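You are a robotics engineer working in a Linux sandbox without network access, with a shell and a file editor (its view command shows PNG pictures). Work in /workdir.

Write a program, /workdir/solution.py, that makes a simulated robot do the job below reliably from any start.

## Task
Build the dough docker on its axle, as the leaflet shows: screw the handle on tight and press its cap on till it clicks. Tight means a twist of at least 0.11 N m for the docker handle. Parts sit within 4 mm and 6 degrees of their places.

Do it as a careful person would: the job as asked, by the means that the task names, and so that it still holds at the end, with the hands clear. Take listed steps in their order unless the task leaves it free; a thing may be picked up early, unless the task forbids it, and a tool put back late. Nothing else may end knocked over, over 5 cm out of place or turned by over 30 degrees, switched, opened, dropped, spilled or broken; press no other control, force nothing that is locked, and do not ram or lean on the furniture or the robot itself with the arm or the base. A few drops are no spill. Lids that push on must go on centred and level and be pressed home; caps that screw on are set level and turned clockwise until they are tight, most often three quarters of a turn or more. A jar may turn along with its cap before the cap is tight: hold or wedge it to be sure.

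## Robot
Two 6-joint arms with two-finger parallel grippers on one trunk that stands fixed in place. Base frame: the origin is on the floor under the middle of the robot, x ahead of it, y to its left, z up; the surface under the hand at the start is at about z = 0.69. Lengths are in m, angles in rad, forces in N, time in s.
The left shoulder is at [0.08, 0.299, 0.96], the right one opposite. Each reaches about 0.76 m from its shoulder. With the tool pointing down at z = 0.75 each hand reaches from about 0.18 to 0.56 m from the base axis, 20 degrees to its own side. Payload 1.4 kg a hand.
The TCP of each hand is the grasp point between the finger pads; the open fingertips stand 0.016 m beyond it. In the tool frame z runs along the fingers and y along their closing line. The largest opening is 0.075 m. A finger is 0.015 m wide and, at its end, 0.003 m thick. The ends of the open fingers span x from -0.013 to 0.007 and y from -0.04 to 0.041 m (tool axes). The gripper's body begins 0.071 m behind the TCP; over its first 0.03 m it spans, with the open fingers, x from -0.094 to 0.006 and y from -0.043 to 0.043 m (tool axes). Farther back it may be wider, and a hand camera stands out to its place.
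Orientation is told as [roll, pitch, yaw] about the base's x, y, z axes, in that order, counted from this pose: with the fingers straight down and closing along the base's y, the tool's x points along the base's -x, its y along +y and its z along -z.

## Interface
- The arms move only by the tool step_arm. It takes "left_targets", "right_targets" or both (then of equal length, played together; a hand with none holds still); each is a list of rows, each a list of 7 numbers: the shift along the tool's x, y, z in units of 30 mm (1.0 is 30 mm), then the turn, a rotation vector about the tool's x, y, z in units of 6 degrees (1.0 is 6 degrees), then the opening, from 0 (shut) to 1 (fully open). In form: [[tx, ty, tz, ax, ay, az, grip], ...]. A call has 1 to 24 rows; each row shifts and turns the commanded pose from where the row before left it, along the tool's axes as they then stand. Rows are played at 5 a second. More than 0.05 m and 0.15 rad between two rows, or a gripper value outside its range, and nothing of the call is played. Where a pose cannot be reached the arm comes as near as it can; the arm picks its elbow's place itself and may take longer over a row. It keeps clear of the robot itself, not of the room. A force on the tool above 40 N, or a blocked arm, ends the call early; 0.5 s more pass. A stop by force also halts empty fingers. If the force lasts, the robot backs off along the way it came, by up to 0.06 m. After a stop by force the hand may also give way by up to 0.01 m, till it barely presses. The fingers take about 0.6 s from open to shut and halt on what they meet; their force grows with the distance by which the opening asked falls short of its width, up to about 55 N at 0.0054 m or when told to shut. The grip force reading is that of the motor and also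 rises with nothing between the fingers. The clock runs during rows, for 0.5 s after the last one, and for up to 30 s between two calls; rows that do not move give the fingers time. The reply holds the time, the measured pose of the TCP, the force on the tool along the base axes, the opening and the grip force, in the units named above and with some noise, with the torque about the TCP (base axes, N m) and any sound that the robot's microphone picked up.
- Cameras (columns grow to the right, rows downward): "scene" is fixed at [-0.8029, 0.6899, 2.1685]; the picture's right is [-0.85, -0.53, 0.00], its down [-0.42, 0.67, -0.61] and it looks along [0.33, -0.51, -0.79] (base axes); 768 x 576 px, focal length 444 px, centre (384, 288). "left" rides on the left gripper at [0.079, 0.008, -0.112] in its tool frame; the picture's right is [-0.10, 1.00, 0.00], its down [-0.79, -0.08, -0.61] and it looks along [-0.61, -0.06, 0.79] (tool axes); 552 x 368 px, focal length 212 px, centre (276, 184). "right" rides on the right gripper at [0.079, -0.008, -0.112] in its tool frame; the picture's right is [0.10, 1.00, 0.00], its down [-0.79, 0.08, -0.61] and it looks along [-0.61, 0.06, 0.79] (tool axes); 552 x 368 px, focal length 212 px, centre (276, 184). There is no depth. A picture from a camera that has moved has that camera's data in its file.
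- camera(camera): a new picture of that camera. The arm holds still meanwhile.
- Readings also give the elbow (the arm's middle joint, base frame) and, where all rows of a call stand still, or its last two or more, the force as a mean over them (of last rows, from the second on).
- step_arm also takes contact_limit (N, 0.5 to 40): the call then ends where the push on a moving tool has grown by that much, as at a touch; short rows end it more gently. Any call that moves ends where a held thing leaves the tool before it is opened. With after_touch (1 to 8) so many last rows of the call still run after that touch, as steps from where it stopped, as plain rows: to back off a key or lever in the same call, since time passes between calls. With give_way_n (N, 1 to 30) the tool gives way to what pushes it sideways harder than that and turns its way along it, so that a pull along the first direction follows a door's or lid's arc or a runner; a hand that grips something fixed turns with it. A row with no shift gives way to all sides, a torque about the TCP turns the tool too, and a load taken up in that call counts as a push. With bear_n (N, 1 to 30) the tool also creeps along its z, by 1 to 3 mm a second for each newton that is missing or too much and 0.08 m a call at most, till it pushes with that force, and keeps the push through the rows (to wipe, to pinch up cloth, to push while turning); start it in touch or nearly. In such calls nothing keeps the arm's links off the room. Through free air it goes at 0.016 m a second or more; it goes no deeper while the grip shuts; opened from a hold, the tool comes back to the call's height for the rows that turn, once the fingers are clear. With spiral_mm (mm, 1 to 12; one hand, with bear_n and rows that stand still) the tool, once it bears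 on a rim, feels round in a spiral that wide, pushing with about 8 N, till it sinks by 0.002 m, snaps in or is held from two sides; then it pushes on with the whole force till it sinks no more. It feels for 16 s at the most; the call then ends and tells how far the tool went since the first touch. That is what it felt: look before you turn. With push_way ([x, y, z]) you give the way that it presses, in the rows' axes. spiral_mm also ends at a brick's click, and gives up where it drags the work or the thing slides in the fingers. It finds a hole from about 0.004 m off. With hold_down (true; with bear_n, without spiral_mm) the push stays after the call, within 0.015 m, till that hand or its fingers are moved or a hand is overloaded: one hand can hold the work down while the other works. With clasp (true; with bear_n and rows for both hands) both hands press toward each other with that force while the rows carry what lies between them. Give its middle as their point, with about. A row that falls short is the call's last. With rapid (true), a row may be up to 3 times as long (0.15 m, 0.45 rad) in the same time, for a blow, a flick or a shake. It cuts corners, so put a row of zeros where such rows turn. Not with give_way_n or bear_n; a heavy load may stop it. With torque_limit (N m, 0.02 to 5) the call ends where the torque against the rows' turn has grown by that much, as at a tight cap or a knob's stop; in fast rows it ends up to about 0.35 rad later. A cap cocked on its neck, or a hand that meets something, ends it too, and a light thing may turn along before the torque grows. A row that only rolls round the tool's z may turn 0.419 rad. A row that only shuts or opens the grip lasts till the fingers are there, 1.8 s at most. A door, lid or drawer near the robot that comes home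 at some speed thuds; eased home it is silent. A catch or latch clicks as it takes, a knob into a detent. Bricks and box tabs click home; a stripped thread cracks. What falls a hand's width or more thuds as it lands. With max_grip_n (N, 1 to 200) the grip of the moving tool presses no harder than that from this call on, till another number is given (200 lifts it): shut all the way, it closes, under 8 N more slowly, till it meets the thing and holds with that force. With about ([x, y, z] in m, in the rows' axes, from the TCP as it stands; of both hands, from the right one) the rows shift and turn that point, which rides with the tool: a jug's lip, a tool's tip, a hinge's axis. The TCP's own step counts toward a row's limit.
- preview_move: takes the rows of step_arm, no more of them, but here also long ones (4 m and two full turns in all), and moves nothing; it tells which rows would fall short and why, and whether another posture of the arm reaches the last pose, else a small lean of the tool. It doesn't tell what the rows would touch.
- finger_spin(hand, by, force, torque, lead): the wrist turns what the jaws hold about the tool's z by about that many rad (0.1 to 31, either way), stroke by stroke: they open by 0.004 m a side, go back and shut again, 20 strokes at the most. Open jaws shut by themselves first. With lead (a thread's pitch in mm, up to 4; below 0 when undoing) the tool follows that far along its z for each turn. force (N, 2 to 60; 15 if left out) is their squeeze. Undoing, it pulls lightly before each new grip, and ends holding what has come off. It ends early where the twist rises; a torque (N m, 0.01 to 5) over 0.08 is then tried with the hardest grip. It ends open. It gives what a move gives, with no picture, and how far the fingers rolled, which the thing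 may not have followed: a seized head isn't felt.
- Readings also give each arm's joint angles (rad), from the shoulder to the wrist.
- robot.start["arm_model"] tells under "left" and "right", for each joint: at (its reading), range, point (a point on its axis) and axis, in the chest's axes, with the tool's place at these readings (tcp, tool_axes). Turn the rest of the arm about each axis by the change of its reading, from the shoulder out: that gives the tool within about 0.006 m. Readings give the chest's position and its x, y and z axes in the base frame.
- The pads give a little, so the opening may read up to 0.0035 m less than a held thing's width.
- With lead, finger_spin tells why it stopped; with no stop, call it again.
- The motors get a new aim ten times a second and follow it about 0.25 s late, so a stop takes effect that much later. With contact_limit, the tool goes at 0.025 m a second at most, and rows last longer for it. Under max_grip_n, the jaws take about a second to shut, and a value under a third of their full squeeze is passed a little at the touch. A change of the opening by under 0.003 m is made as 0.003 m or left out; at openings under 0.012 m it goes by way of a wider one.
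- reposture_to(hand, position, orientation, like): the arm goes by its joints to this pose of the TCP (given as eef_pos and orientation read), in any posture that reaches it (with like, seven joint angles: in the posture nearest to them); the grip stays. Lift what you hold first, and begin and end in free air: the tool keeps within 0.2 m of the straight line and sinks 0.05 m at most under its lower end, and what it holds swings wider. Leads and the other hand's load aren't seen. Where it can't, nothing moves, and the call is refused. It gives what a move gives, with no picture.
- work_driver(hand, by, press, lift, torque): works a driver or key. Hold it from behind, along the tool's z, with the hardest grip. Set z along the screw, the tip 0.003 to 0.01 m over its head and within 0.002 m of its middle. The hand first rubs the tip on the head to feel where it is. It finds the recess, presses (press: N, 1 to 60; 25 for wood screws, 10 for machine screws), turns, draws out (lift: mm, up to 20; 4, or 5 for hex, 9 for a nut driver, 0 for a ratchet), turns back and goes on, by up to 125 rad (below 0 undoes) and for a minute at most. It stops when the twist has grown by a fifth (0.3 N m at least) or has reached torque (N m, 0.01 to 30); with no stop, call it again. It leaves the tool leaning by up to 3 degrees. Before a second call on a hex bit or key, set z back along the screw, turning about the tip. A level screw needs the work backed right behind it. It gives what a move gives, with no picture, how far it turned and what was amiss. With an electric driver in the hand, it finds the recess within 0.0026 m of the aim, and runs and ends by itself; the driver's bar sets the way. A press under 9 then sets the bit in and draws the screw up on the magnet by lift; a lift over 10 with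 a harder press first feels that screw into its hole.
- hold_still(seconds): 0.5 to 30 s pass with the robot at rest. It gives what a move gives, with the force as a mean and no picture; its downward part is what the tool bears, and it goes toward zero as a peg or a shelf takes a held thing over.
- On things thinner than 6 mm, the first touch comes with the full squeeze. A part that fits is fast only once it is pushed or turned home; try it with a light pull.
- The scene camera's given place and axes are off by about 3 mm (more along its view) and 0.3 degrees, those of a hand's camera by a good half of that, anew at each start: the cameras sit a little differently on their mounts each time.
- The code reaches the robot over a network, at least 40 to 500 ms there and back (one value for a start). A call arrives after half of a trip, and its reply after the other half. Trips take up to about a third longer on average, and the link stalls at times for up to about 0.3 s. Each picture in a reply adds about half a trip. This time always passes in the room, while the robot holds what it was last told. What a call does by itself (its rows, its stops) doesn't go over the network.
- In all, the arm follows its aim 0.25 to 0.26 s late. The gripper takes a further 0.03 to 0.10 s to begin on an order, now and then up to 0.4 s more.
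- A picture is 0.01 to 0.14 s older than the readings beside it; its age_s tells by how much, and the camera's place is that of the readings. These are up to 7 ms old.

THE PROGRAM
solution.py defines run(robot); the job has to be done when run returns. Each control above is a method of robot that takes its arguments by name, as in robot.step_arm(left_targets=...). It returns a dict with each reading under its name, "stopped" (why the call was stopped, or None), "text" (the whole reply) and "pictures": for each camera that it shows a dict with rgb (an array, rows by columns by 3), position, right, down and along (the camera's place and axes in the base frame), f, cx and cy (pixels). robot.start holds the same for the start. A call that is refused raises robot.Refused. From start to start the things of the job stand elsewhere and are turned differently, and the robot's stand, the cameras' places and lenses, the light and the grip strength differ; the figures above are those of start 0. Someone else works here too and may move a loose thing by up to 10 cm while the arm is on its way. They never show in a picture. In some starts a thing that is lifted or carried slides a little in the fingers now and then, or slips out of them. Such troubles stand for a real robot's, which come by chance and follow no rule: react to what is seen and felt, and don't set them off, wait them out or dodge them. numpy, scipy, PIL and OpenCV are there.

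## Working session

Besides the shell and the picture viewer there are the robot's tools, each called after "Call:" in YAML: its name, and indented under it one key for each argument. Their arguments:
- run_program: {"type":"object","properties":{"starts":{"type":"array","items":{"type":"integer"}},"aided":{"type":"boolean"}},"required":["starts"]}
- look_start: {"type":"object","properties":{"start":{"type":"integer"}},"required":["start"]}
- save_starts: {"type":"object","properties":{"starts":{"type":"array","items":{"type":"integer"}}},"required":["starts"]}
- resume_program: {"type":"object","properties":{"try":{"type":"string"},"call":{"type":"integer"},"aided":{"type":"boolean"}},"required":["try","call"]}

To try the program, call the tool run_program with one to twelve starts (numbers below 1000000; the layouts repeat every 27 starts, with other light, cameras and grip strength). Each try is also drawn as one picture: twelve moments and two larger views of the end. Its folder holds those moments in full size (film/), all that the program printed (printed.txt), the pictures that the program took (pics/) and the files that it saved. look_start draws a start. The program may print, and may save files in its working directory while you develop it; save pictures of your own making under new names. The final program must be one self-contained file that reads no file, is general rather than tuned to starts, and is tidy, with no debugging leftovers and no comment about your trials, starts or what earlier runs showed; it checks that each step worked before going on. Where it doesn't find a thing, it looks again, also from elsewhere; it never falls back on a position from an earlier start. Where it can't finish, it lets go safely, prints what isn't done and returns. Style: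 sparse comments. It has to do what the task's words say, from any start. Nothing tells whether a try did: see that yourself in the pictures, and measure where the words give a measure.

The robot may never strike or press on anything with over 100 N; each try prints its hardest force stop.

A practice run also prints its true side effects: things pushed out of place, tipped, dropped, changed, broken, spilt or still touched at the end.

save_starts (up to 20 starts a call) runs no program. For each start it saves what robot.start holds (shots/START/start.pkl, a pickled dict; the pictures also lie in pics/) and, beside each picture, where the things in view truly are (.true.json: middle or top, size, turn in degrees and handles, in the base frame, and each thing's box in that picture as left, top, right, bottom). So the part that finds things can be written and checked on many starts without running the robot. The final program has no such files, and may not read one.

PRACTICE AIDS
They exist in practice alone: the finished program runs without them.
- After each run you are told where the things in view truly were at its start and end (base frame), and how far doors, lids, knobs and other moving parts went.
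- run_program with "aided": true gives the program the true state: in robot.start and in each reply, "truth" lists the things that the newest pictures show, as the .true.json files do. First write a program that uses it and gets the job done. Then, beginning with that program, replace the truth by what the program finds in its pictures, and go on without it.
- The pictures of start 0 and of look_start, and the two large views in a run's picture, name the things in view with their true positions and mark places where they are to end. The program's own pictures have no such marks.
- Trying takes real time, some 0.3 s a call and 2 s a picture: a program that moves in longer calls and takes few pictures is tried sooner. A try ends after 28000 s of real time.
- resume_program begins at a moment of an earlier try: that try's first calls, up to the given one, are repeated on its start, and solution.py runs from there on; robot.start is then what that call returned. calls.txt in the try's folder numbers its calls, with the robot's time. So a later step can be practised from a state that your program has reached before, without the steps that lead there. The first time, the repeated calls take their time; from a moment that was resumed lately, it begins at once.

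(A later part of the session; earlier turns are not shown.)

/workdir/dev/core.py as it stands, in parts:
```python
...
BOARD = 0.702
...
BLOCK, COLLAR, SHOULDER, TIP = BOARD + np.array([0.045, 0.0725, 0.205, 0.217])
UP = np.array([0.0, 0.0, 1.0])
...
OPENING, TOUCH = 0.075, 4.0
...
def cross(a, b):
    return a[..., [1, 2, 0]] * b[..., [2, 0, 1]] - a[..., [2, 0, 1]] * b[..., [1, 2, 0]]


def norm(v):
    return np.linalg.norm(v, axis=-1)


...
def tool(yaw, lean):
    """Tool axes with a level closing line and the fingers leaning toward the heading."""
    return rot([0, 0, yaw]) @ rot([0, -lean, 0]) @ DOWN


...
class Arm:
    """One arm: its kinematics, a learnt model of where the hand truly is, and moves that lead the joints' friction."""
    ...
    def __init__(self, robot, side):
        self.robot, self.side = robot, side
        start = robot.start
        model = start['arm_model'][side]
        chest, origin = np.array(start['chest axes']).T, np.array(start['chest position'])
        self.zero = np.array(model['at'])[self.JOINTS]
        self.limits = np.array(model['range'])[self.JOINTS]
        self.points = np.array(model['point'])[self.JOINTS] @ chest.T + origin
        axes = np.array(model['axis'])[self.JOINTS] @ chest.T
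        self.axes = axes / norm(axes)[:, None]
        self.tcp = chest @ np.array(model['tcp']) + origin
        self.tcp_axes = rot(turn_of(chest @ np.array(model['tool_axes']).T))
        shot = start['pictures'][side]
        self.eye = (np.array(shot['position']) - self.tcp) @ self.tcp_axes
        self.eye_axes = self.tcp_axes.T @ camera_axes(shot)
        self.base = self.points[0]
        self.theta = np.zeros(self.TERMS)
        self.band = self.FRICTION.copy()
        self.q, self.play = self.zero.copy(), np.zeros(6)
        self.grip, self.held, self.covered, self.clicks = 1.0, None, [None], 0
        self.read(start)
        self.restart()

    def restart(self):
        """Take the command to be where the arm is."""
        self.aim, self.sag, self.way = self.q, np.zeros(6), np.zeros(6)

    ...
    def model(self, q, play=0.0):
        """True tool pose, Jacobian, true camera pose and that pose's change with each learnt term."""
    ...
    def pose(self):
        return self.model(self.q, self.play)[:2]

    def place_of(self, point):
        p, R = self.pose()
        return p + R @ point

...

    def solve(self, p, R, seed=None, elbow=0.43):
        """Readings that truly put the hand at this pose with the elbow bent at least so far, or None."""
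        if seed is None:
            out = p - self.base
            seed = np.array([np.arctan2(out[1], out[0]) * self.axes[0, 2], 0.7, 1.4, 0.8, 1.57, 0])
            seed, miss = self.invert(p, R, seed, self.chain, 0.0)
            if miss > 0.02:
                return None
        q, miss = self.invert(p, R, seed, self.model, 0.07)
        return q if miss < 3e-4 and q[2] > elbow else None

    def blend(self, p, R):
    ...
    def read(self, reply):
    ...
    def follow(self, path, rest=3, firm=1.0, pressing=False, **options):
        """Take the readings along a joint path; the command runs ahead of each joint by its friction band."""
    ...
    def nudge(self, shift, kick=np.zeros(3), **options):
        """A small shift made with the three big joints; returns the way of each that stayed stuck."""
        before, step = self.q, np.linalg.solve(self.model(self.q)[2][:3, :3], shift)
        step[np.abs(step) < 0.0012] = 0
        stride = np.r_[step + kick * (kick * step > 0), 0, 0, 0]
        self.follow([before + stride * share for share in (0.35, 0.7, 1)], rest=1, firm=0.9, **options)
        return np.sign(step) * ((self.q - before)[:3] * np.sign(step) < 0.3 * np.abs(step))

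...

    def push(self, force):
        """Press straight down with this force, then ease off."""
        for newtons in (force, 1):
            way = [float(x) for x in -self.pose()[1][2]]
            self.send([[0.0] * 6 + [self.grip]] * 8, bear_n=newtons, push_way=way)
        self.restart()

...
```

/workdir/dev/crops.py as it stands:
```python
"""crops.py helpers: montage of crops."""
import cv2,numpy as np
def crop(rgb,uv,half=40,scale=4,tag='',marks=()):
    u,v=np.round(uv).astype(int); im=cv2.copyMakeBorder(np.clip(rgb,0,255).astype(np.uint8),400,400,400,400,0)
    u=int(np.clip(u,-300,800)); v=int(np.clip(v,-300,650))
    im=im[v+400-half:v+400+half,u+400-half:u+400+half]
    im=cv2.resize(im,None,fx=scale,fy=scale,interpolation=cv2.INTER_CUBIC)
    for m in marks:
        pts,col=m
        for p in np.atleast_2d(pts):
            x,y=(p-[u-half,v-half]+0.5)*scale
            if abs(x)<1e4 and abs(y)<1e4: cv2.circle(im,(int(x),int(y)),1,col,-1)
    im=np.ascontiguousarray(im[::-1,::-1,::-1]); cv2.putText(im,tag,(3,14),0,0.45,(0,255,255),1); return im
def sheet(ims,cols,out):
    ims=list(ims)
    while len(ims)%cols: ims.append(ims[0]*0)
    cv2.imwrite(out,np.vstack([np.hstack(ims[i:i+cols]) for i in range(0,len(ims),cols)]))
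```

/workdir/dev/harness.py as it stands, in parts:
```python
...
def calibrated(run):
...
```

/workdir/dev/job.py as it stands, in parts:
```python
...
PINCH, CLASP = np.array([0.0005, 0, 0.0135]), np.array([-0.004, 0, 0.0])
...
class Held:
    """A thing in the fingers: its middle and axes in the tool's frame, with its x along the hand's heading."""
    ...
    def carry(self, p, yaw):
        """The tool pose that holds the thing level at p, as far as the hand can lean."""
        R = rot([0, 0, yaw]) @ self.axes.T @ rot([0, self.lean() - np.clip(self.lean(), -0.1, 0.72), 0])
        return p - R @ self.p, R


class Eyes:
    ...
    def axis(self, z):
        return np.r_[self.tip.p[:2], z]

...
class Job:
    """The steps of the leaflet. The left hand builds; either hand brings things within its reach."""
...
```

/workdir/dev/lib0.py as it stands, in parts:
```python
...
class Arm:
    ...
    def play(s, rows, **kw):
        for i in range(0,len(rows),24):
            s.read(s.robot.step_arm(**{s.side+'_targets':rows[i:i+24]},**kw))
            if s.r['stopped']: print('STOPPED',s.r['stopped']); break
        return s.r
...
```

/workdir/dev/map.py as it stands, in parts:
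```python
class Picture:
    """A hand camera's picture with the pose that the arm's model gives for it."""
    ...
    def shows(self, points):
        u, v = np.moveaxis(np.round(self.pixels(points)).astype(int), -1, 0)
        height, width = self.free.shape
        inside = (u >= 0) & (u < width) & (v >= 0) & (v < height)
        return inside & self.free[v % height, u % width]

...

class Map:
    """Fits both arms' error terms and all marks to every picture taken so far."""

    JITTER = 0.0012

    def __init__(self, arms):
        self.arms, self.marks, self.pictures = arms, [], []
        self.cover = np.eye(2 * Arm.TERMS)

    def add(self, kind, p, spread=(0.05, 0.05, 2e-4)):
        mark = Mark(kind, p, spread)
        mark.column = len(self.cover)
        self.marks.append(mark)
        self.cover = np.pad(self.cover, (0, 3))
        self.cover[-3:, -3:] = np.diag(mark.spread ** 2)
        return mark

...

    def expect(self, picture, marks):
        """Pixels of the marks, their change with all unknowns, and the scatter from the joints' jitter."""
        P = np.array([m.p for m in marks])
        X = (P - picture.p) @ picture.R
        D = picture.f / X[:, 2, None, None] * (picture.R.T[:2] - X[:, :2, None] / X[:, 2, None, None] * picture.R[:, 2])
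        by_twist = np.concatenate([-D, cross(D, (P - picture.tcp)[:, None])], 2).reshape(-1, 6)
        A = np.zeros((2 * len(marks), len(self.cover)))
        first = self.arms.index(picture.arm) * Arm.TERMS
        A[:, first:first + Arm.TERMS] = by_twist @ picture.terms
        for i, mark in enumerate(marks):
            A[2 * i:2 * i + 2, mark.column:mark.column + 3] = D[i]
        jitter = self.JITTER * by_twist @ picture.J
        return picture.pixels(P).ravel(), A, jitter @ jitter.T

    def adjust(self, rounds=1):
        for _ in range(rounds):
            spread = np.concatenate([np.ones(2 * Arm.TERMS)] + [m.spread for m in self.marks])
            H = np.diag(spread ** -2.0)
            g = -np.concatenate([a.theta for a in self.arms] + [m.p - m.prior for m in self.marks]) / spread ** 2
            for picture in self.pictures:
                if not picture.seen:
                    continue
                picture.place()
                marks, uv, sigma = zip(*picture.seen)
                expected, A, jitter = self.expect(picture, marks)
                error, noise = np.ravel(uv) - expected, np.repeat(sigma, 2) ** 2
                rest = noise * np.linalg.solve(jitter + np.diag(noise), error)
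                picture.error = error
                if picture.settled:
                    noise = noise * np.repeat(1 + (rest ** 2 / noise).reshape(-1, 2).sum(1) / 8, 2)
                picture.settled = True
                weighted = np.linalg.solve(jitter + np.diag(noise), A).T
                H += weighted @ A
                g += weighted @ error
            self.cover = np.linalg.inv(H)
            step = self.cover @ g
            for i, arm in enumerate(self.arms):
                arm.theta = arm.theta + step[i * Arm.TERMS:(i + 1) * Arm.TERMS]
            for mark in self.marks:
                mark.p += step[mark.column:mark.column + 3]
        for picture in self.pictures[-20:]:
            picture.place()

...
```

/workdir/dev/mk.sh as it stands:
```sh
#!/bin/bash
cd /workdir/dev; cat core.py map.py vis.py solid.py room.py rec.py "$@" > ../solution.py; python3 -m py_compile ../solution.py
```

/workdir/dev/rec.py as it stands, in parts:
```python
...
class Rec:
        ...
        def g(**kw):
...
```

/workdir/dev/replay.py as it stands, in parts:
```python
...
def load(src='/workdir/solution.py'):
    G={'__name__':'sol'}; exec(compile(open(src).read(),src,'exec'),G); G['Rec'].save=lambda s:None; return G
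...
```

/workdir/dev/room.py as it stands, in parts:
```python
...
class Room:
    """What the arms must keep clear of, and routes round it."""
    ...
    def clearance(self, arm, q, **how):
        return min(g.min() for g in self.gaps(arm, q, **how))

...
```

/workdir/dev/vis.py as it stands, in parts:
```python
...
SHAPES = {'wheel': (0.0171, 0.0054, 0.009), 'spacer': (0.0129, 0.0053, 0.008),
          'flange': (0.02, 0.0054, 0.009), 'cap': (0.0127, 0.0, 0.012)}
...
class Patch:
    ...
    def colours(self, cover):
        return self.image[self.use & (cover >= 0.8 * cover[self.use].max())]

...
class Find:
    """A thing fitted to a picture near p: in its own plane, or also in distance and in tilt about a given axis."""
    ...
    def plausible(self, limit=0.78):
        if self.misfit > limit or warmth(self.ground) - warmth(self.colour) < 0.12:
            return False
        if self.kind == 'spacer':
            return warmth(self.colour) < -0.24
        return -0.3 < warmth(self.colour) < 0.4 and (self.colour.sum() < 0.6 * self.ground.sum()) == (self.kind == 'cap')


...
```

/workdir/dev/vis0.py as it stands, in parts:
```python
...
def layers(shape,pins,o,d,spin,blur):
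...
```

```bash
cd /workdir/dev; python3 - <<'E'
s=open('core.py').read()
s=s.replace('''    def solve(self, p, R, seed=None, elbow=0.43):
        """Readings that truly put the hand at this pose with the elbow bent at least so far, or None."""''','''    def solve(self, p, R, seed=None):
        """Readings that truly put the hand at this pose, or None."""''')
s=s.replace('''self.model, 0.07)
        return q if miss < 3e-4 and q[2] > elbow else None
''','''self.model, 0.04)
        return q if miss < 3e-4 and q[2] > 0.42 else None

    def ease(self, q):
        """How far a posture is from a stretched elbow and from the joints' limits, scaled like a clearance."""
        if q is None:
            return -1.0
        return min(0.08 * (q[2] - 0.5), 0.2 * (np.min([q - self.limits[:, 0], self.limits[:, 1] - q]) - 0.05))
''')
open('core.py','w').write(s)
E
./mk.sh job.py; cat > /tmp/lay.py <<'E'
import pickle,re,sys,glob,json,os,time
sys.path.insert(0,'/workdir/dev'); from replay import *
G=load(); globals().update({k:v for k,v in G.items() if k[0]!='_'})
NM={'pin wheel':'wheel','spacer ring':'spacer','end flange':'flange','handle cap':'cap','docker handle':'handle'}
np.set_printoptions(precision=3,suppress=True,linewidth=200)
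class Rb:
    def note(s,*a): pass
    def truth_near(s,p): return ''
def layout(st):
    T=[]
    for s in [k for k in range(200) if k%27==st]:
      for f in glob.glob(f'/workdir/shots/{s}/pics/*.true.json'):
        for t in json.load(open(f))['things']:
            if t['name'] in NM and all(norm(np.array(t['centre'])-u['centre'])>0.01 for u in T): T.append(t)
    fl=max([t['centre'] for t in T if t['name']=='end flange'],key=lambda c:c[1])
    return T,np.array([fl[0]+0.105,fl[1]-0.035,0.919])
def setup(st):
    rb=Rb(); rb.start=pickle.load(open(f'/workdir/shots/{st}/start.pkl','rb')); T,axle=layout(st)
    job=Job(rb)
    for a in job.arms: a.q=np.r_[-0.5,Room.TUCKED,1.57,0]
    for t in T:
        m=job.map.add(NM[t['name']],t['centre']); m.spin=np.radians(t['yaw']); m.tilt=t['tilt']
        if m.kind=='handle': job.room.posts['handle']=(m.p,0.018,BOARD+0.07)
    job.eyes.tip=job.map.add('tip',axle); job.room.block=job.map.add('block',np.r_[axle[:2],BLOCK]); job.room.posts['axle']=(axle,0.012,TIP)
    return job
E
cat > /tmp/t9.py <<'E'
from lay import *
for st in range(27):
    job=setup(st); tip=job.eyes.tip.p; o='%2d %s n=%d '%(st,tip[:2],len(job.map.marks)-2)
    for arm in job.arms:
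        bearing=np.arctan2(*(tip-arm.base)[1::-1]); o+=' | '+arm.side
        for lean in (0.3,0.4,0.5,0.6,0.7):
            h=Held('spacer',PINCH,tool(0,lean).T)
            o+=' %4.0f'%(1e3*max(-0.099,max(min(arm.ease(arm.solve(*h.carry(job.eyes.axis(z),bearing+d))) for z in (TIP+0.035,TIP-0.065)) for d in (-0.25,0,0.25))))
    print(o)
E
cd /tmp; python3 t9.py
```

```text
 0 [0.409 0.14 ] n=16  | left   81   93  103  114  124 | right  -99  -99  -99   29   51
 1 [0.459 0.04 ] n=16  | left   29   49   66   80   93 | right  -99    5   36   55   71
 2 [0.459 0.04 ] n=16  | left   29   49   66   80   93 | right  -99    5   36   55   71
 3 [0.459 0.14 ] n=16  | left   60   74   86   98  110 | right  -99  -99  -99  -99   26
 4 [ 0.459 -0.01 ] n=16  | left  -99   28   49   66   80 | right   10   37   56   72   85
 5 [0.409 0.14 ] n=16  | left   81   93  103  114  124 | right  -99  -99  -99   29   51
 6 [0.509 0.14 ] n=16  | left   28   49   65   80   92 | right  -99  -99  -99  -99  -99
 7 [0.459 0.04 ] n=16  | left   29   49   65   80   93 | right  -99    6   36   56   71
 8 [0.359 0.14 ] n=16  | left   98  108  117  125  107 | right  -99  -99   29   51   67
 9 [0.409 0.14 ] n=16  | left   81   93  103  114  124 | right  -99  -99  -99   29   51
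10 [ 0.459 -0.01 ] n=16  | left  -99   28   49   66   80 | right   11   38   56   72   86
11 [0.409 0.14 ] n=16  | left   81   93  103  114  124 | right  -99  -99  -99   29   50
12 [0.359 0.19 ] n=16  | left  102  114  123  113   92 | right  -99  -99  -99   16   42
13 [0.509 0.09 ] n=16  | left    7   36   55   71   85 | right  -99  -99  -99  -99   25
14 [0.459 0.04 ] n=16  | left   29   49   66   80   93 | right  -99    5   36   55   71
15 [0.459 0.09 ] n=16  | left   47   64   78   90  102 | right  -99  -99   -5   32   53
16 [0.459 0.09 ] n=16  | left   47   64   78   90  102 | right  -99  -99   -6   32   53
17 [0.459 0.09 ] n=16  | left   47   63   78   90  102 | right  -99  -99   -6   32   53
18 [0.409 0.14 ] n=16  | left   81   93  103  114  124 | right  -99  -99  -99   29   50
19 [0.359 0.14 ] n=16  | left   98  108  117  125  107 | right  -99  -99   30   51   68
20 [0.409 0.14 ] n=16  | left   81   93  103  114  124 | right  -99  -99  -99   29   51
21 [ 0.459 -0.01 ] n=16  | left  -99   28   49   66   80 | right   10   37   56   72   85
22 [0.459 0.04 ] n=16  | left   29   49   66   80   93 | right  -99    6   36   56   71
23 [0.459 0.14 ] n=16  | left   60   74   86   98  110 | right  -99  -99  -99  -99   26
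24 [0.409 0.14 ] n=16  | left   81   93  103  114  124 | right  -99  -99  -99   29   51
25 [0.409 0.14 ] n=16  | left   81   93  103  114  124 | right  -99  -99  -99   29   51
26 [0.459 0.14 ] n=16  | left   60   74   86   98  110 | right  -99  -99  -99  -99   26
```

```bash
cd /workdir/runs; for r in 015_start0 015_start1 016_start1 016_start3 016_start4; do echo $r; grep -E "   full|   held|TROUBLE|DROPPED" $r/notes.txt | python3 -c "
import sys,re
for l in sys.stdin:
    n=re.findall(r'-?\d+\.?\d*(?:e-?\d+)?',l)
    if 'full' in l: f='%4s full %.2f d(%5.1f %5.1f %5.1f) tilt %5.2f'%(n[0],*map(float,n[1:6]))
    elif 'held' in l: print(f,'| held %.2f d(%5.1f %5.1f)'%tuple(map(float,n[1:4])),'w',n[7],l.split('TRUE')[1].strip())
    else: print(l.strip())
" | head -48; done | cut -c1-170
```

```text
015_start0
  56 full 0.64 d(  7.3  -0.7  -4.3) tilt -0.05 | held 0.69 d(  0.6  -0.5) w 0.0381 flange d=[ 0.8 -1.8  0.6] yaw -89.0 tilt 0
  59 full 0.78 d(  8.7   0.0  -5.9) tilt -0.05 | held 0.80 d( -0.2   0.1) w 0.0381 flange d=[ 2.4 -0.4  0.1] yaw -88.0 tilt 1
  61 full 0.80 d(  8.8  -0.2  -5.9) tilt -0.05 | held 0.81 d( -0.2  -0.1) w 0.0378 flange d=[ 1.3 -1.   0.3] yaw -88.0 tilt 0
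  78 full 0.65 d( -2.0  -0.5  -0.2) tilt  0.00 | held 0.64 d( -2.2  -0.5) w 0.0329 wheel d=[ 2.1 -1.1  0.4] yaw 154.0 tilt 1
  81 full 0.74 d( -1.5   0.0   0.8) tilt  0.01 | held 0.75 d( -0.3  -0.1) w 0.0329 wheel d=[ 2.4 -1.1  0.3] yaw 121.0 tilt 1
  83 full 0.72 d( -1.3  -0.0   0.8) tilt  0.01 | held 0.73 d( -0.1  -0.2) w 0.0329 wheel d=[ 1.7 -1.5  1.3] yaw 120.0 tilt 1
 107 full 0.80 d( 32.3   0.0 -28.8) tilt -0.37 | held 0.89 d(  0.0   2.4) w 0.0245 ring d=[1.4 1.8 0.1] yaw 120.0 tilt 1
 110 full 0.63 d(  6.5  -3.4  -3.6) tilt -0.03 | held 0.67 d(  1.2  -3.2) w 0.0245 ring d=[ 2.5 -0.9  0. ] yaw 89.0 tilt 0
 112 full 0.72 d(  6.6  -0.4  -4.5) tilt -0.04 | held 0.75 d( -0.0   0.1) w 0.0245 ring d=[ 2.9 -0.8  0.6] yaw 89.0 tilt 0
[137] TROUBLE the wheel was not gripped well
 155 full 0.87 d(  4.4  -1.1  -5.8) tilt -0.05 | held 0.88 d( -3.5  -0.5) w 0.0319 wheel d=[ 0.1 -0.9  1.1] yaw -83.0 tilt 3
 158 full 0.72 d(  0.0  -0.1  -0.4) tilt  0.02 | held 0.73 d( -0.1  -0.1) w 0.0319 wheel d=[1.1 0.2 2.5] yaw 176.0 tilt 3
 160 full 0.73 d( -0.2  -0.0  -0.3) tilt  0.03 | held 0.74 d(  0.0  -0.1) w 0.0319 wheel d=[1.2 0.6 2. ] yaw 180.0 tilt 3
 191 full 0.72 d(  6.7  -1.1  -4.9) tilt -0.05 | held 0.77 d( -0.4  -0.9) w 0.0245 ring d=[ 1.7 -2.2  0.2] yaw -56.0 tilt 1
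 194 full 0.67 d(  5.5   0.1  -3.8) tilt -0.03 | held 0.72 d(  0.1   0.3) w 0.0245 ring d=[ 2.1 -0.7  0.1] yaw -89.0 tilt 0
 196 full 0.76 d(  5.2  -0.2  -3.6) tilt -0.02 | held 0.79 d(  0.0   0.1) w 0.0245 ring d=[ 1.9 -0.9 -0.3] yaw -89.0 tilt 0
 221 full 0.82 d( -1.6   0.0  -2.3) tilt -0.01 | held 0.82 d( -4.8   0.1) w 0.0325 wheel d=[-0.7 -0.8  1.4] yaw -11.0 tilt 1
 224 full 0.73 d(  1.3  -0.6  -1.6) tilt  0.01 | held 0.73 d( -0.4  -0.4) w 0.0325 wheel d=[0.1 0.8 2.5] yaw -90.0 tilt 2
 226 full 0.72 d(  1.4  -0.3  -1.4) tilt  0.02 | held 0.73 d( -0.0  -0.1) w 0.0325 wheel d=[-0.1  0.8  2.1] yaw -90.0 tilt 1
 248 full 0.62 d(  1.7  -0.7  -2.7) tilt  0.02 | held 0.75 d( -1.4  -0.3) w 0.0248 ring d=[ 0.9 -1.3  1.4] yaw 79.0 tilt 1
 250 full 0.68 d(  2.8  -0.4  -2.4) tilt  0.02 | held 0.77 d( -0.4  -0.4) w 0.0248 ring d=[ 1.4 -0.4  0.9] yaw 78.0 tilt 0
 252 full 0.73 d(  3.5  -0.1  -2.6) tilt  0.02 | held 0.79 d(  0.0   0.2) w 0.0248 ring d=[ 1.5 -0.1  0.8] yaw 78.0 tilt 0
 274 full 0.73 d( -5.1  -0.0  -0.6) tilt  0.02 | held 0.75 d( -5.6   0.1) w 0.0313 wheel d=[0.4 0.4 1.6] yaw 91.0 tilt 1
 277 full 0.73 d(  0.9  -0.6  -0.8) tilt  0.00 | held 0.73 d( -0.1  -0.5) w 0.0313 wheel d=[0.8 0.3 1.3] yaw 29.0 tilt 1
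 279 full 0.71 d(  1.2  -0.2  -0.9) tilt -0.01 | held 0.72 d( -0.1  -0.1) w 0.0313 wheel d=[0.4 1.2 1.7] yaw 29.0 tilt 0
[302] TROUBLE the spacer slipped out of the fingers
 316 full 0.66 d(  2.1  -0.7  -1.7) tilt  0.02 | held 0.73 d(  0.2  -0.6) w 0.0248 ring d=[ 1.  -2.1  1.3] yaw 114.0 tilt 0
 320 full 0.63 d(  3.9  -0.2  -3.1) tilt -0.00 | held 0.72 d( -0.4   0.0) w 0.0248 ring d=[ 1.8 -0.4  0.1] yaw 116.0 tilt 2
 322 full 0.69 d(  4.4  -0.3  -3.2) tilt -0.00 | held 0.77 d(  0.1   0.2) w 0.0248 ring d=[ 1.8 -0.1  1.2] yaw 116.0 tilt 0
 346 full 0.69 d( -3.9   0.0  -0.9) tilt  0.02 | held 0.70 d( -4.4   0.1) w 0.0329 wheel d=[-0.6  0.1  1.6] yaw 39.0 tilt 0
 348 full 0.72 d(  1.1  -0.6  -1.1) tilt -0.00 | held 0.72 d( -0.2  -0.5) w 0.0329 wheel d=[0.2 1.3 0.9] yaw -31.0 tilt 1
 350 full 0.69 d(  1.6  -0.1  -1.2) tilt -0.00 | held 0.69 d(  0.0  -0.1) w 0.0329 wheel d=[0.5 1.  1.5] yaw -31.0 tilt 1
 373 full 0.58 d(  5.7  -0.9  -3.7) tilt -0.02 | held 0.66 d(  0.7  -0.5) w 0.0239 ring d=[ 1.1 -1.1  0.5] yaw -38.0 tilt 0
 376 full 0.68 d(  3.9  -0.4  -2.9) tilt -0.00 | held 0.74 d( -0.3  -0.1) w 0.0239 ring d=[ 1.8 -0.3 -0.5] yaw -46.0 tilt 1
 378 full 0.75 d(  4.7  -0.4  -3.3) tilt -0.01 | held 0.79 d(  0.0   0.1) w 0.0239 ring d=[1.8 0.2 0.3] yaw -46.0 tilt 0
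 395 full 0.90 d( 24.6  -1.3 -19.7) tilt -0.13 | held 0.86 d( -4.0   0.8) w 0.0325 wheel d=[ 0.5  0.9 -0.2] yaw -97.0 tilt 1
[396] TROUBLE the wheel slipped out of the fingers
[406] TROUBLE the wheel was not gripped well
 433 full 0.80 d(  1.6  -2.3  -6.6) tilt -0.00 | held 0.89 d(-11.0  -1.6) w 0.031 wheel d=[2.6 6.9 3.6] yaw 179.0 tilt 4
 436 full 0.88 d( 17.3   0.8  -9.4) tilt -0.01 | held 0.92 d( -0.9   2.4) w 0.031 wheel d=[-4.8  5.8  4.8] yaw -112.0 tilt 5
 438 full 0.85 d( 16.8  -2.9  -9.3) tilt -0.01 | held 0.93 d( -2.2   0.3) w 0.031 wheel d=[-4.1  8.4  5.4] yaw -117.0 tilt 5
 446 full 0.89 d( 34.7  -9.1 -24.4) tilt -0.12 | held 0.94 d( -9.2  -3.2) w 0.0313 wheel d=[-12.3  10.9   5.7] yaw -120.0 tilt 26
 448 full 0.90 d( 78.6 -15.3 -25.5) tilt -0.13 | held 0.93 d(  8.3  -4.8) w 0.0313 wheel d=[-10.3   1.4   5.4] yaw -120.0 tilt 27
 456 full 0.88 d( 25.1 -15.9 -24.6) tilt -0.09 | held 0.97 d( -8.0   0.8) w 0.0313 wheel d=[-15.3   8.    5.2] yaw -119.0 tilt 26
 458 full 0.90 d( 28.6 -14.1 -16.4) tilt -0.18 | held 0.94 d(  7.7  -0.5) w 0.0313 wheel d=[-10.    1.8   5.7] yaw -118.0 tilt 26
 465 full 0.87 d( 23.7 -12.7 -22.0) tilt -0.04 | held 0.96 d( -7.8   0.7) w 0.0313 wheel d=[-15.2   7.9   5.3] yaw -119.0 tilt 26
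 467 full 0.92 d( 17.1   8.4 -11.1) tilt -0.03 | held 0.92 d(  8.2  -0.5) w 0.0313 wheel d=[-9.8  1.   5.7] yaw -117.0 tilt 27
[488] TROUBLE the spacer is not where it was
015_start1
  57 full 0.55 d(  1.9   0.4  -0.5) tilt -0.02 | held 0.58 d(  1.0   0.6) w 0.039 flange d=[-0.1  8.5  1. ] yaw -90.0 tilt 1
  60 full 0.73 d(  5.0  -0.8  -3.3) tilt -0.04 | held 0.74 d( -0.1  -0.2) w 0.039 flange d=[ 1.4  9.9 -3.1] yaw -97.0 tilt 1
  62 full 0.77 d(  3.7  -0.8  -2.6) tilt -0.03 | held 0.77 d( -0.2  -0.2) w 0.039 flange d=[ 2.4 10.7  2.2] yaw -97.0 tilt 1
  71 full 0.76 d(  4.6  -0.6  -3.1) tilt -0.04 | held 0.76 d( -0.1  -0.0) w 0.039 flange d=[ 1.3 11.3  0.4] yaw -97.0 tilt 1
  73 full 0.78 d(  5.6  -0.6  -3.7) tilt -0.04 | held 0.79 d( -0.0   0.0) w 0.039 flange d=[ 1.9 11.8  1.5] yaw -97.0 tilt 0
  78 full 0.83 d(  9.3  -2.1  -9.6) tilt  0.06 | held 0.85 d( -0.6  -1.4) w 0.0386 flange d=[ 0.9 10.   1.9] yaw -97.0 tilt 22
  80 full 0.89 d( 19.5  -1.5 -13.5) tilt -0.13 | held 0.89 d(  0.1   1.0) w 0.0386 flange d=[ 1.7 11.3  1.7] yaw -97.0 tilt 22
[105] TROUBLE the wheel was not gripped well
[126] TROUBLE the wheel was not gripped well
[142] TROUBLE the wheel was not gripped well
[158] TROUBLE the wheel was not gripped well
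 181 full 0.66 d( -0.6   0.5  -3.2) tilt -0.02 | held 0.70 d( -4.9   0.6) w 0.0316 wheel d=[-6.7 16.8  3. ] yaw -56.0 tilt 1
 183 full 0.72 d(  2.0  -0.1  -2.8) tilt -0.05 | held 0.75 d( -1.8   0.6) w 0.0312 wheel d=[ 0.8 14.4  4.9] yaw -88.0 tilt 3
 185 full 0.69 d(  3.9  -1.1  -2.9) tilt -0.05 | held 0.73 d( -0.0   0.1) w 0.0312 wheel d=[-0.4 14.2  4.3] yaw -93.0 tilt 3
[193] TROUBLE the wheel slipped out of the fingers
[205] TROUBLE the wheel was not gripped well
016_start1
  52 full 0.55 d(  2.1   0.3  -1.6) tilt -0.02 | held 0.55 d( -0.3   0.5) w 0.0386 flange d=[-1.9  7.6  0.6] yaw -90.0 tilt 1
  56 full 0.76 d(  1.3   0.0  -1.0) tilt -0.01 | held 0.76 d( -0.1   0.1) w 0.0386 flange d=[ 0.1 11.4 -1.8] yaw -96.0 tilt 2
  58 full 0.79 d(  7.0  -1.3  -5.0) tilt -0.05 | held 0.80 d( -0.1  -0.3) w 0.0386 flange d=[-0.6 10.8  0.1] yaw -96.0 tilt 0
  87 full 0.56 d( -0.7   0.3  -0.2) tilt -0.01 | held 0.56 d( -0.9   0.3) w 0.0328 wheel d=[-4.5  9.6  1.1] yaw 132.0 tilt 1
  90 full 0.70 d(  0.8  -0.4  -0.8) tilt  0.00 | held 0.70 d( -0.2  -0.2) w 0.0328 wheel d=[-0.4  9.7  0.5] yaw 120.0 tilt 0
  92 full 0.68 d(  0.9  -0.2  -0.8) tilt  0.00 | held 0.68 d( -0.0  -0.1) w 0.0328 wheel d=[-0.4 10.3  1.4] yaw 120.0 tilt 1
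 120 full 0.60 d(  4.1   0.2  -2.2) tilt  0.02 | held 0.70 d(  1.5   0.5) w 0.0238 ring d=[3.4 8.7 0.7] yaw -13.0 tilt 0
 122 full 0.64 d(  3.5  -0.3  -4.7) tilt  0.01 | held 0.81 d( -2.8   0.2) w 0.0238 ring d=[-1.1 12.1  2.8] yaw -10.0 tilt 0
 124 full 0.90 d( 40.1  -1.6 -36.4) tilt -0.59 | held 0.87 d(  0.2   0.2) w 0.0238 ring d=[-0.7 12.7  2. ] yaw -10.0 tilt 0
 152 full 0.66 d( -1.8   0.4  -0.8) tilt -0.00 | held 0.66 d( -2.8   0.5) w 0.0316 wheel d=[-1.7 13.8  1.6] yaw 93.0 tilt 1
 154 full 0.71 d( -0.0  -0.2  -0.1) tilt  0.01 | held 0.71 d( -0.0  -0.2) w 0.0316 wheel d=[0.1 9.3 0.5] yaw 60.0 tilt 1
 156 full 0.67 d( -0.4   0.1   0.2) tilt  0.01 | held 0.68 d( -0.1   0.0) w 0.0316 wheel d=[0.  9.9 0.4] yaw 60.0 tilt 0
 187 full 0.47 d(  4.9   1.1  -2.5) tilt  0.02 | held 0.63 d(  1.1   1.1) w 0.0246 ring d=[ 3.5 13.9  0.3] yaw -56.0 tilt 0
 190 full 0.57 d(  4.1   0.2  -2.8) tilt  0.02 | held 0.66 d(  0.7   0.0) w 0.0246 ring d=[0.5 7.6 1. ] yaw -26.0 tilt 1
 212 full 0.57 d(  4.6   1.4  -1.2) tilt  0.01 | held 0.58 d(  3.1   1.3) w 0.0242 ring d=[-0.  10.4 -0.2] yaw -26.0 tilt 1
 215 full 0.70 d(  2.1   0.1  -1.6) tilt -0.01 | held 0.70 d(  0.1  -0.1) w 0.0242 ring d=[-1.9 12.3 -1. ] yaw -25.0 tilt 1
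 239 full 0.80 d(  6.7   1.6  -4.2) tilt -0.02 | held 0.86 d( -0.2   1.1) w 0.0242 ring d=[-4.4 10.6  0.6] yaw -23.0 tilt 1
[239] TROUBLE no free place to set a thing down
[239] TROUBLE no free place to set a thing down
[239] TROUBLE no free place to set a thing down
[239] TROUBLE no free place to set a thing down
[239] TROUBLE no free place to set a thing down
[239] TROUBLE no free place to set a thing down
[239] TROUBLE no free place to set a thing down
[239] TROUBLE no free place to set a thing down
016_start3
  49 full 0.62 d(  7.0   0.7  -4.9) tilt -0.07 | held 0.66 d( -0.5   1.3) w 0.0379 flange d=[-2.2  4.4  0.2] yaw -90.0 tilt 1
  52 full 0.78 d( 12.5  -0.7  -8.6) tilt -0.08 | held 0.78 d( -0.3   0.0) w 0.0379 flange d=[-0.4  4.3 -1.3] yaw -112.0 tilt 1
  54 full 0.79 d( 10.9  -0.9  -7.4) tilt -0.07 | held 0.78 d( -0.2  -0.4) w 0.0379 flange d=[-1.3  5.2  0.7] yaw -112.0 tilt 1
  74 full 0.63 d(  0.5   0.6  -0.4) tilt -0.01 | held 0.63 d( -0.0   0.7) w 0.0322 wheel d=[-2.3  4.2  0.9] yaw 40.0 tilt 1
  77 full 0.71 d( -0.6  -0.4  -0.3) tilt  0.05 | held 0.75 d( -0.3  -0.3) w 0.0317 wheel d=[-0.7  4.8 -0.3] yaw -2.0 tilt 4
  80 full 0.75 d(  0.9  -0.3  -1.2) tilt  0.03 | held 0.76 d(  0.1  -0.1) w 0.0317 wheel d=[-0.8  3.7 -0.2] yaw 1.0 tilt 4
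[105] TROUBLE the spacer is not where it was
[126] TROUBLE a place is out of reach
 129 full 0.55 d(  1.7   0.7  -1.6) tilt  0.03 | held 0.67 d( -0.2   0.9) w 0.0247 ring d=[0.6 3.5 1.2] yaw -92.0 tilt 1
 148 full 0.48 d(  2.8   0.5  -1.4) tilt  0.02 | held 0.56 d(  0.9   0.7) w 0.0246 ring d=[ 0.1  2.5 -0.1] yaw -92.0 tilt 0
 151 full 0.63 d(  2.1  -0.3  -1.3) tilt  0.02 | held 0.65 d( -0.0  -0.0) w 0.0246 ring d=[ 1.1  4.5 -0.7] yaw -91.0 tilt 1
 153 full 0.69 d(  2.4  -0.3  -1.7) tilt  0.01 | held 0.72 d( -0.2   0.0) w 0.0246 ring d=[ 0.1  5.1 -0.9] yaw -91.0 tilt 0
 182 full 0.68 d(  5.7   0.9  -2.1) tilt -0.05 | held 0.88 d(  1.3   1.0) w 0.0313 wheel d=[-3.7  6.5  2.4] yaw 21.0 tilt 1
 184 full 0.75 d(  2.1  -0.3  -1.5) tilt  0.03 | held 0.76 d(  0.8  -0.0) w 0.0313 wheel d=[-2.   7.1  3.3] yaw -8.0 tilt 3
 186 full 0.77 d(  1.8   0.1  -1.8) tilt  0.00 | held 0.78 d( -0.4   0.0) w 0.0313 wheel d=[-2.6  7.3  2.3] yaw 0.0 tilt 2
 207 full 0.56 d(  4.3   0.6  -3.3) tilt  0.00 | held 0.65 d( -0.0   1.2) w 0.0247 ring d=[0.9 4.9 1.4] yaw 80.0 tilt 0
 209 full 0.61 d(  4.3  -0.7  -3.2) tilt  0.00 | held 0.71 d( -0.4  -0.5) w 0.0247 ring d=[-1.1  6.1  1.3] yaw 73.0 tilt 1
 211 full 0.66 d(  6.0  -0.4  -4.2) tilt -0.01 | held 0.75 d( -0.1   0.4) w 0.0247 ring d=[-0.8  7.   0.9] yaw 73.0 tilt 1
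 239 full 0.71 d(  8.5   0.8  -0.2) tilt  0.00 | held 0.70 d(  8.2   0.8) w 0.0313 wheel d=[-3.   5.5  1.1] yaw -68.0 tilt 1
 242 full 0.75 d(  0.8  -0.4  -1.2) tilt  0.01 | held 0.76 d( -0.5  -0.3) w 0.0313 wheel d=[-1.3  5.5  1.6] yaw -120.0 tilt 1
 244 full 0.76 d(  0.2  -0.1  -0.5) tilt  0.03 | held 0.76 d(  0.1  -0.1) w 0.0313 wheel d=[-0.9  5.5  1. ] yaw -120.0 tilt 1
 267 full 0.52 d(  7.0   0.3  -4.1) tilt -0.03 | held 0.65 d( -0.1   1.0) w 0.0247 ring d=[1.3 5.3 1.9] yaw -23.0 tilt 1
 270 full 0.62 d(  5.3  -0.6  -3.1) tilt -0.01 | held 0.71 d(  0.3  -0.0) w 0.0247 ring d=[0.1 5.7 0.8] yaw -34.0 tilt 0
 272 full 0.70 d(  6.2  -0.7  -3.8) tilt -0.03 | held 0.76 d( -0.6  -0.4) w 0.0247 ring d=[-0.8  5.3  0.3] yaw -34.0 tilt 1
 297 full 0.55 d(  0.5   0.8  -0.6) tilt -0.02 | held 0.56 d( -0.6   0.9) w 0.0324 wheel d=[-3.8  5.6  0.7] yaw 63.0 tilt 1
 300 full 0.70 d(  0.7  -0.2  -0.7) tilt -0.00 | held 0.70 d( -0.1  -0.2) w 0.0324 wheel d=[-1.5  6.   1.1] yaw 1.0 tilt 1
 302 full 0.68 d(  0.7  -0.2  -0.6) tilt  0.01 | held 0.68 d(  0.0  -0.1) w 0.0324 wheel d=[-1.   5.9  1.5] yaw 0.0 tilt 1
 325 full 0.68 d(  3.5   0.4  -2.4) tilt -0.01 | held 0.69 d( -0.3   0.5) w 0.0248 ring d=[0.9 3.3 0.6] yaw 113.0 tilt 0
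 328 full 0.62 d(  4.6  -0.0  -2.8) tilt -0.01 | held 0.69 d(  0.2   0.3) w 0.0248 ring d=[-0.1  4.9  0.2] yaw 111.0 tilt 1
 330 full 0.66 d(  3.5  -0.3  -2.2) tilt  0.00 | held 0.73 d( -0.1  -0.1) w 0.0248 ring d=[ 0.4  5.2 -0.4] yaw 112.0 tilt 1
[346] TROUBLE the wheel was not gripped well
 362 full 0.77 d(  1.0   1.1  -0.3) tilt -0.03 | held 0.77 d(  0.2   1.0) w 0.0329 wheel d=[-3.6  4.2  0.7] yaw 40.0 tilt 0
 365 full 0.70 d(  0.3  -0.4  -0.6) tilt -0.00 | held 0.70 d( -0.4  -0.3) w 0.0329 wheel d=[-0.8  5.3  1.8] yaw -30.0 tilt 1
 367 full 0.69 d(  0.7  -0.2  -0.7) tilt  0.00 | held 0.69 d( -0.0  -0.1) w 0.0329 wheel d=[-1.4  5.3  1.1] yaw -30.0 tilt 0
 388 full 0.52 d(  3.3  -0.5  -3.0) tilt  0.02 | held 0.75 d( -0.4  -0.9) w 0.0249 ring d=[1.8 5.1 0.8] yaw 12.0 tilt 1
 390 full 0.47 d(  4.1   0.4  -3.3) tilt  0.01 | held 0.64 d(  0.3   0.2) w 0.0249 ring d=[1.7 5.6 0.7] yaw 30.0 tilt 1
 410 full 0.52 d(  3.1  -0.4  -1.9) tilt  0.01 | held 0.62 d(  0.8  -0.5) w 0.0249 ring d=[0.8 5.7 0.2] yaw 30.0 tilt 1
 412 full 0.42 d(  3.1   0.2  -2.4) tilt  0.00 | held 0.55 d( -0.2  -0.1) w 0.0249 ring d=[-0.4  5.9 -1.2] yaw 43.0 tilt 1
 432 full 0.42 d(  3.7  -0.4  -2.0) tilt  0.01 | held 0.55 d(  1.3  -0.6) w 0.0249 ring d=[-0.   6.8  0.4] yaw 43.0 tilt 0
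[432] TROUBLE no free place to set a thing down
[432] TROUBLE no free place to set a thing down
[432] TROUBLE no free place to set a thing down
[432] TROUBLE no free place to set a thing down
[432] TROUBLE no free place to set a thing down
[432] TROUBLE no free place to set a thing down
[432] TROUBLE no free place to set a thing down
[432] TROUBLE no free place to set a thing down
016_start4
  52 full 0.67 d(  2.3  -0.9  -1.4) tilt -0.03 | held 0.70 d(  0.0  -0.7) w 0.0386 flange d=[-2.2 -1.4  0.9] yaw -90.0 tilt 0
  55 full 0.83 d(  1.5  -0.3   8.6) tilt  0.03 | held 0.91 d(  0.9   0.5) w 0.0386 flange d=[-1.5 -1.2 -0.1] yaw -92.0 tilt 1
  57 full 0.85 d(  4.8  -0.9  -4.0) tilt -0.04 | held 0.87 d( -0.9  -0.7) w 0.0386 flange d=[-2.6 -0.5  1.7] yaw -91.0 tilt 0
  81 full 0.79 d(  5.9  -0.5  -0.6) tilt -0.03 | held 0.78 d(  4.3  -0.2) w 0.0316 wheel d=[-2.2 -2.8  1.8] yaw 13.0 tilt 0
  83 full 0.81 d(  0.8  -0.1  -0.8) tilt  0.00 | held 0.81 d( -0.3  -0.1) w 0.0316 wheel d=[-3.5 -0.8  1.2] yaw 0.0 tilt 1
  85 full 0.84 d( -0.3  -0.0   0.1) tilt  0.01 | held 0.84 d(  0.0  -0.0) w 0.0316 wheel d=[-4.  -1.4  3. ] yaw 0.0 tilt 1
[105] TROUBLE the spacer is not where it was
[108] TROUBLE a spacer cannot be reached
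[116] TROUBLE the spacer is not where it was
[118] TROUBLE a spacer cannot be reached
[118] TROUBLE a spacer cannot be reached
 135 full 0.63 d( 50.9   0.7 -40.2) tilt -0.75 | held 0.72 d( -7.0   1.9) w 0.0238 ring d=[ -5.4 -12.8   0.4] yaw 13.0 tilt 1
 139 full 0.64 d( 19.4  -2.0 -13.9) tilt -0.12 | held 0.64 d(  1.1  -3.1) w 0.0238 ring d=[-6.3 -8.1 -2.1] yaw -24.0 tilt 2
[166] TROUBLE the spacer was not gripped well
 181 full 0.62 d( 14.1   0.3  -7.7) tilt -0.16 | held 0.62 d(  3.4  -0.3) w 0.0238 ring d=[-5.3 -2.9 -0.9] yaw 156.0 tilt 1
[181] TROUBLE no free place to set a thing down
[181] TROUBLE no free place to set a thing down
```

```bash
cd /tmp; rm -f cal_*.pkl; cat > t10.py <<'E'
import sys; sys.path.insert(0,'/workdir/dev')
from harness import *
out=[]; dice=np.random.default_rng(0)
for run in sys.argv[2:]:
    arms,P=calibrated(run)
    for p in P:
        T=[t for t in p.truth if t['kind'] in SHAPES and t['centre'][2]<0.712]
        cases=[(t['kind'],np.r_[t['centre'][:2],BOARD+SHAPES[t['kind']][2]/2],True) for t in T]
        if p.width>0.035:
            c=np.r_[p.tcp[:2],BOARD+0.004]
            for k in ('spacer','flange','cap','wheel'):
                e=c+np.r_[dice.normal(size=2)*0.03,0]
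                if all(norm(e[:2]-np.array(t['centre'][:2]))>0.045 for t in p.truth): cases.append((k,e,False))
        for k,c,real in cases:
            if norm(c-p.p)<0.3 and p.shows(c):
                f=Find(p,k,c,reach=0.009)
                if f.misfit>5: continue
                side=np.median(f.patch.colours(f.layers[1]),0)
                out.append(dict(run=run,i=p.i,k=k,real=real,d=norm(c-p.p),el=(p.p-c)[2]/norm(c-p.p),mis=f.misfit,top=f.colour,side=side,ground=f.ground,err=norm(f.p-c),ok=f.plausible(0.88)))
pickle.dump(out,open(sys.argv[1],'wb'))
E
(OMP_NUM_THREADS=1 python3 t10.py c1.pkl 016_start3 016_start4 > t10a.log 2>&1 &) ; (OMP_NUM_THREADS=1 python3 t10.py c2.pkl 015_start0 016_start1 016_start2 > t10b.log 2>&1 &); sleep 1; echo started
```

```text
started
```

```bash
cd /workdir/dev; cp job.py job_v1.py; python3 - <<'E'
s=open('core.py').read()
s=s.replace('''    def push(self, force):''','''    def sink(self, point, aim):
        """Feel the way down with a point of the tool; False where it comes to bear on something above the aim."""
        at, limit = self.place_of(point), np.clip(self.force[2] + 3, TOUCH - 0.5, TOUCH + 1.5)
        z = at[2]
        while at[2] > aim[2]:
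            z, aside, before = z - 0.003, (aim - at)[:2], at
            self.nudge(np.r_[aside * (norm(aside) > 0.001), z - at[2]], pressing=True)
            at = self.place_of(point)
            self.trace.append('%.1f/%.1f/%.1f/%.1f' % (1e3 * norm((at - aim)[:2]), 1e3 * (at - aim)[2], 1e3 * (at[2] - z), self.force[2]))  #D
            if before[2] - at[2] < 0.001 and at[2] - z > (0.003 if self.force[2] > limit else 0.015):
                self.follow([self.q], rest=1, pressing=True)
                self.trace.append('eased %.1f/%.1f/%.1f' % (1e3 * norm((self.place_of(point) - aim)[:2]), 1e3 * (self.place_of(point) - aim)[2], self.force[2]))  #D
                return False
        return True

    def fingertip(self):
        """The lowest corner of the fingers, in the tool's frame."""
        corners = np.vstack([(Picture.FINGER[:3] + [0, self.width / 2, 0]) * [1, sign, 1] for sign in (-1, 1)])
        return corners[np.argmin(corners @ self.pose()[1][2])]

    def push(self, force):''')
s=s.replace('''        self.read(start)
        self.restart()
''','''        self.read(start)
        self.restart()
        self.trace = []  #D
''')
open('core.py','w').write(s)

s=open('map.py').read()
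s=s.replace('''class Map:
    """Fits both arms' error terms and all marks to every picture taken so far."""
''','''class Touch:
    """A point of the tool that bears on something of known height."""

    def __init__(self, arm, point, z):
        self.arm, self.q, self.play, self.point, self.z = arm, arm.q, arm.play.copy(), point, z

    def excess(self):
        """How much too high the arm's model has the point, and how that changes with its terms."""
        p, R, *_, terms = self.arm.model(self.q, self.play)
        return (p + R @ self.point)[2] - self.z, np.r_[UP, cross(R @ self.point, UP)] @ terms[:, :-6]


class Map:
    """Fits both arms' error terms and all marks to every picture and touch so far."""
''')
s=s.replace("self.arms, self.marks, self.pictures = arms, [], []","self.arms, self.marks, self.pictures, self.touches = arms, [], [], []")
s=s.replace('''    def expect(self, picture, marks):''','''    def feel(self, touch):
        """Take a touch in, unless it is far off; returns the height that the model still has too much there."""
        if abs(touch.excess()[0]) > 0.008:
            return 0.0
        self.touches.append(touch)
        self.adjust(2)
        return touch.excess()[0]

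    def expect(self, picture, marks):''')
s=s.replace('''            self.cover = np.linalg.inv(H)
''','''            for touch in self.touches:
                excess, row = touch.excess()
                terms = self.arms.index(touch.arm) * Arm.TERMS + np.arange(len(row))
                weighted = row / (0.0005 ** 2 + excess ** 2 / 16)
                H[np.ix_(terms, terms)] += np.outer(weighted, row)
                g[terms] -= weighted * excess
            self.cover = np.linalg.inv(H)
''')
open('map.py','w').write(s)
E
cat /tmp/t10a.log /tmp/t10b.log; ls /tmp/c1.pkl /tmp/c2.pkl
```

```text
ls: cannot access '/tmp/c1.pkl': No such file or directory
ls: cannot access '/tmp/c2.pkl': No such file or directory
```

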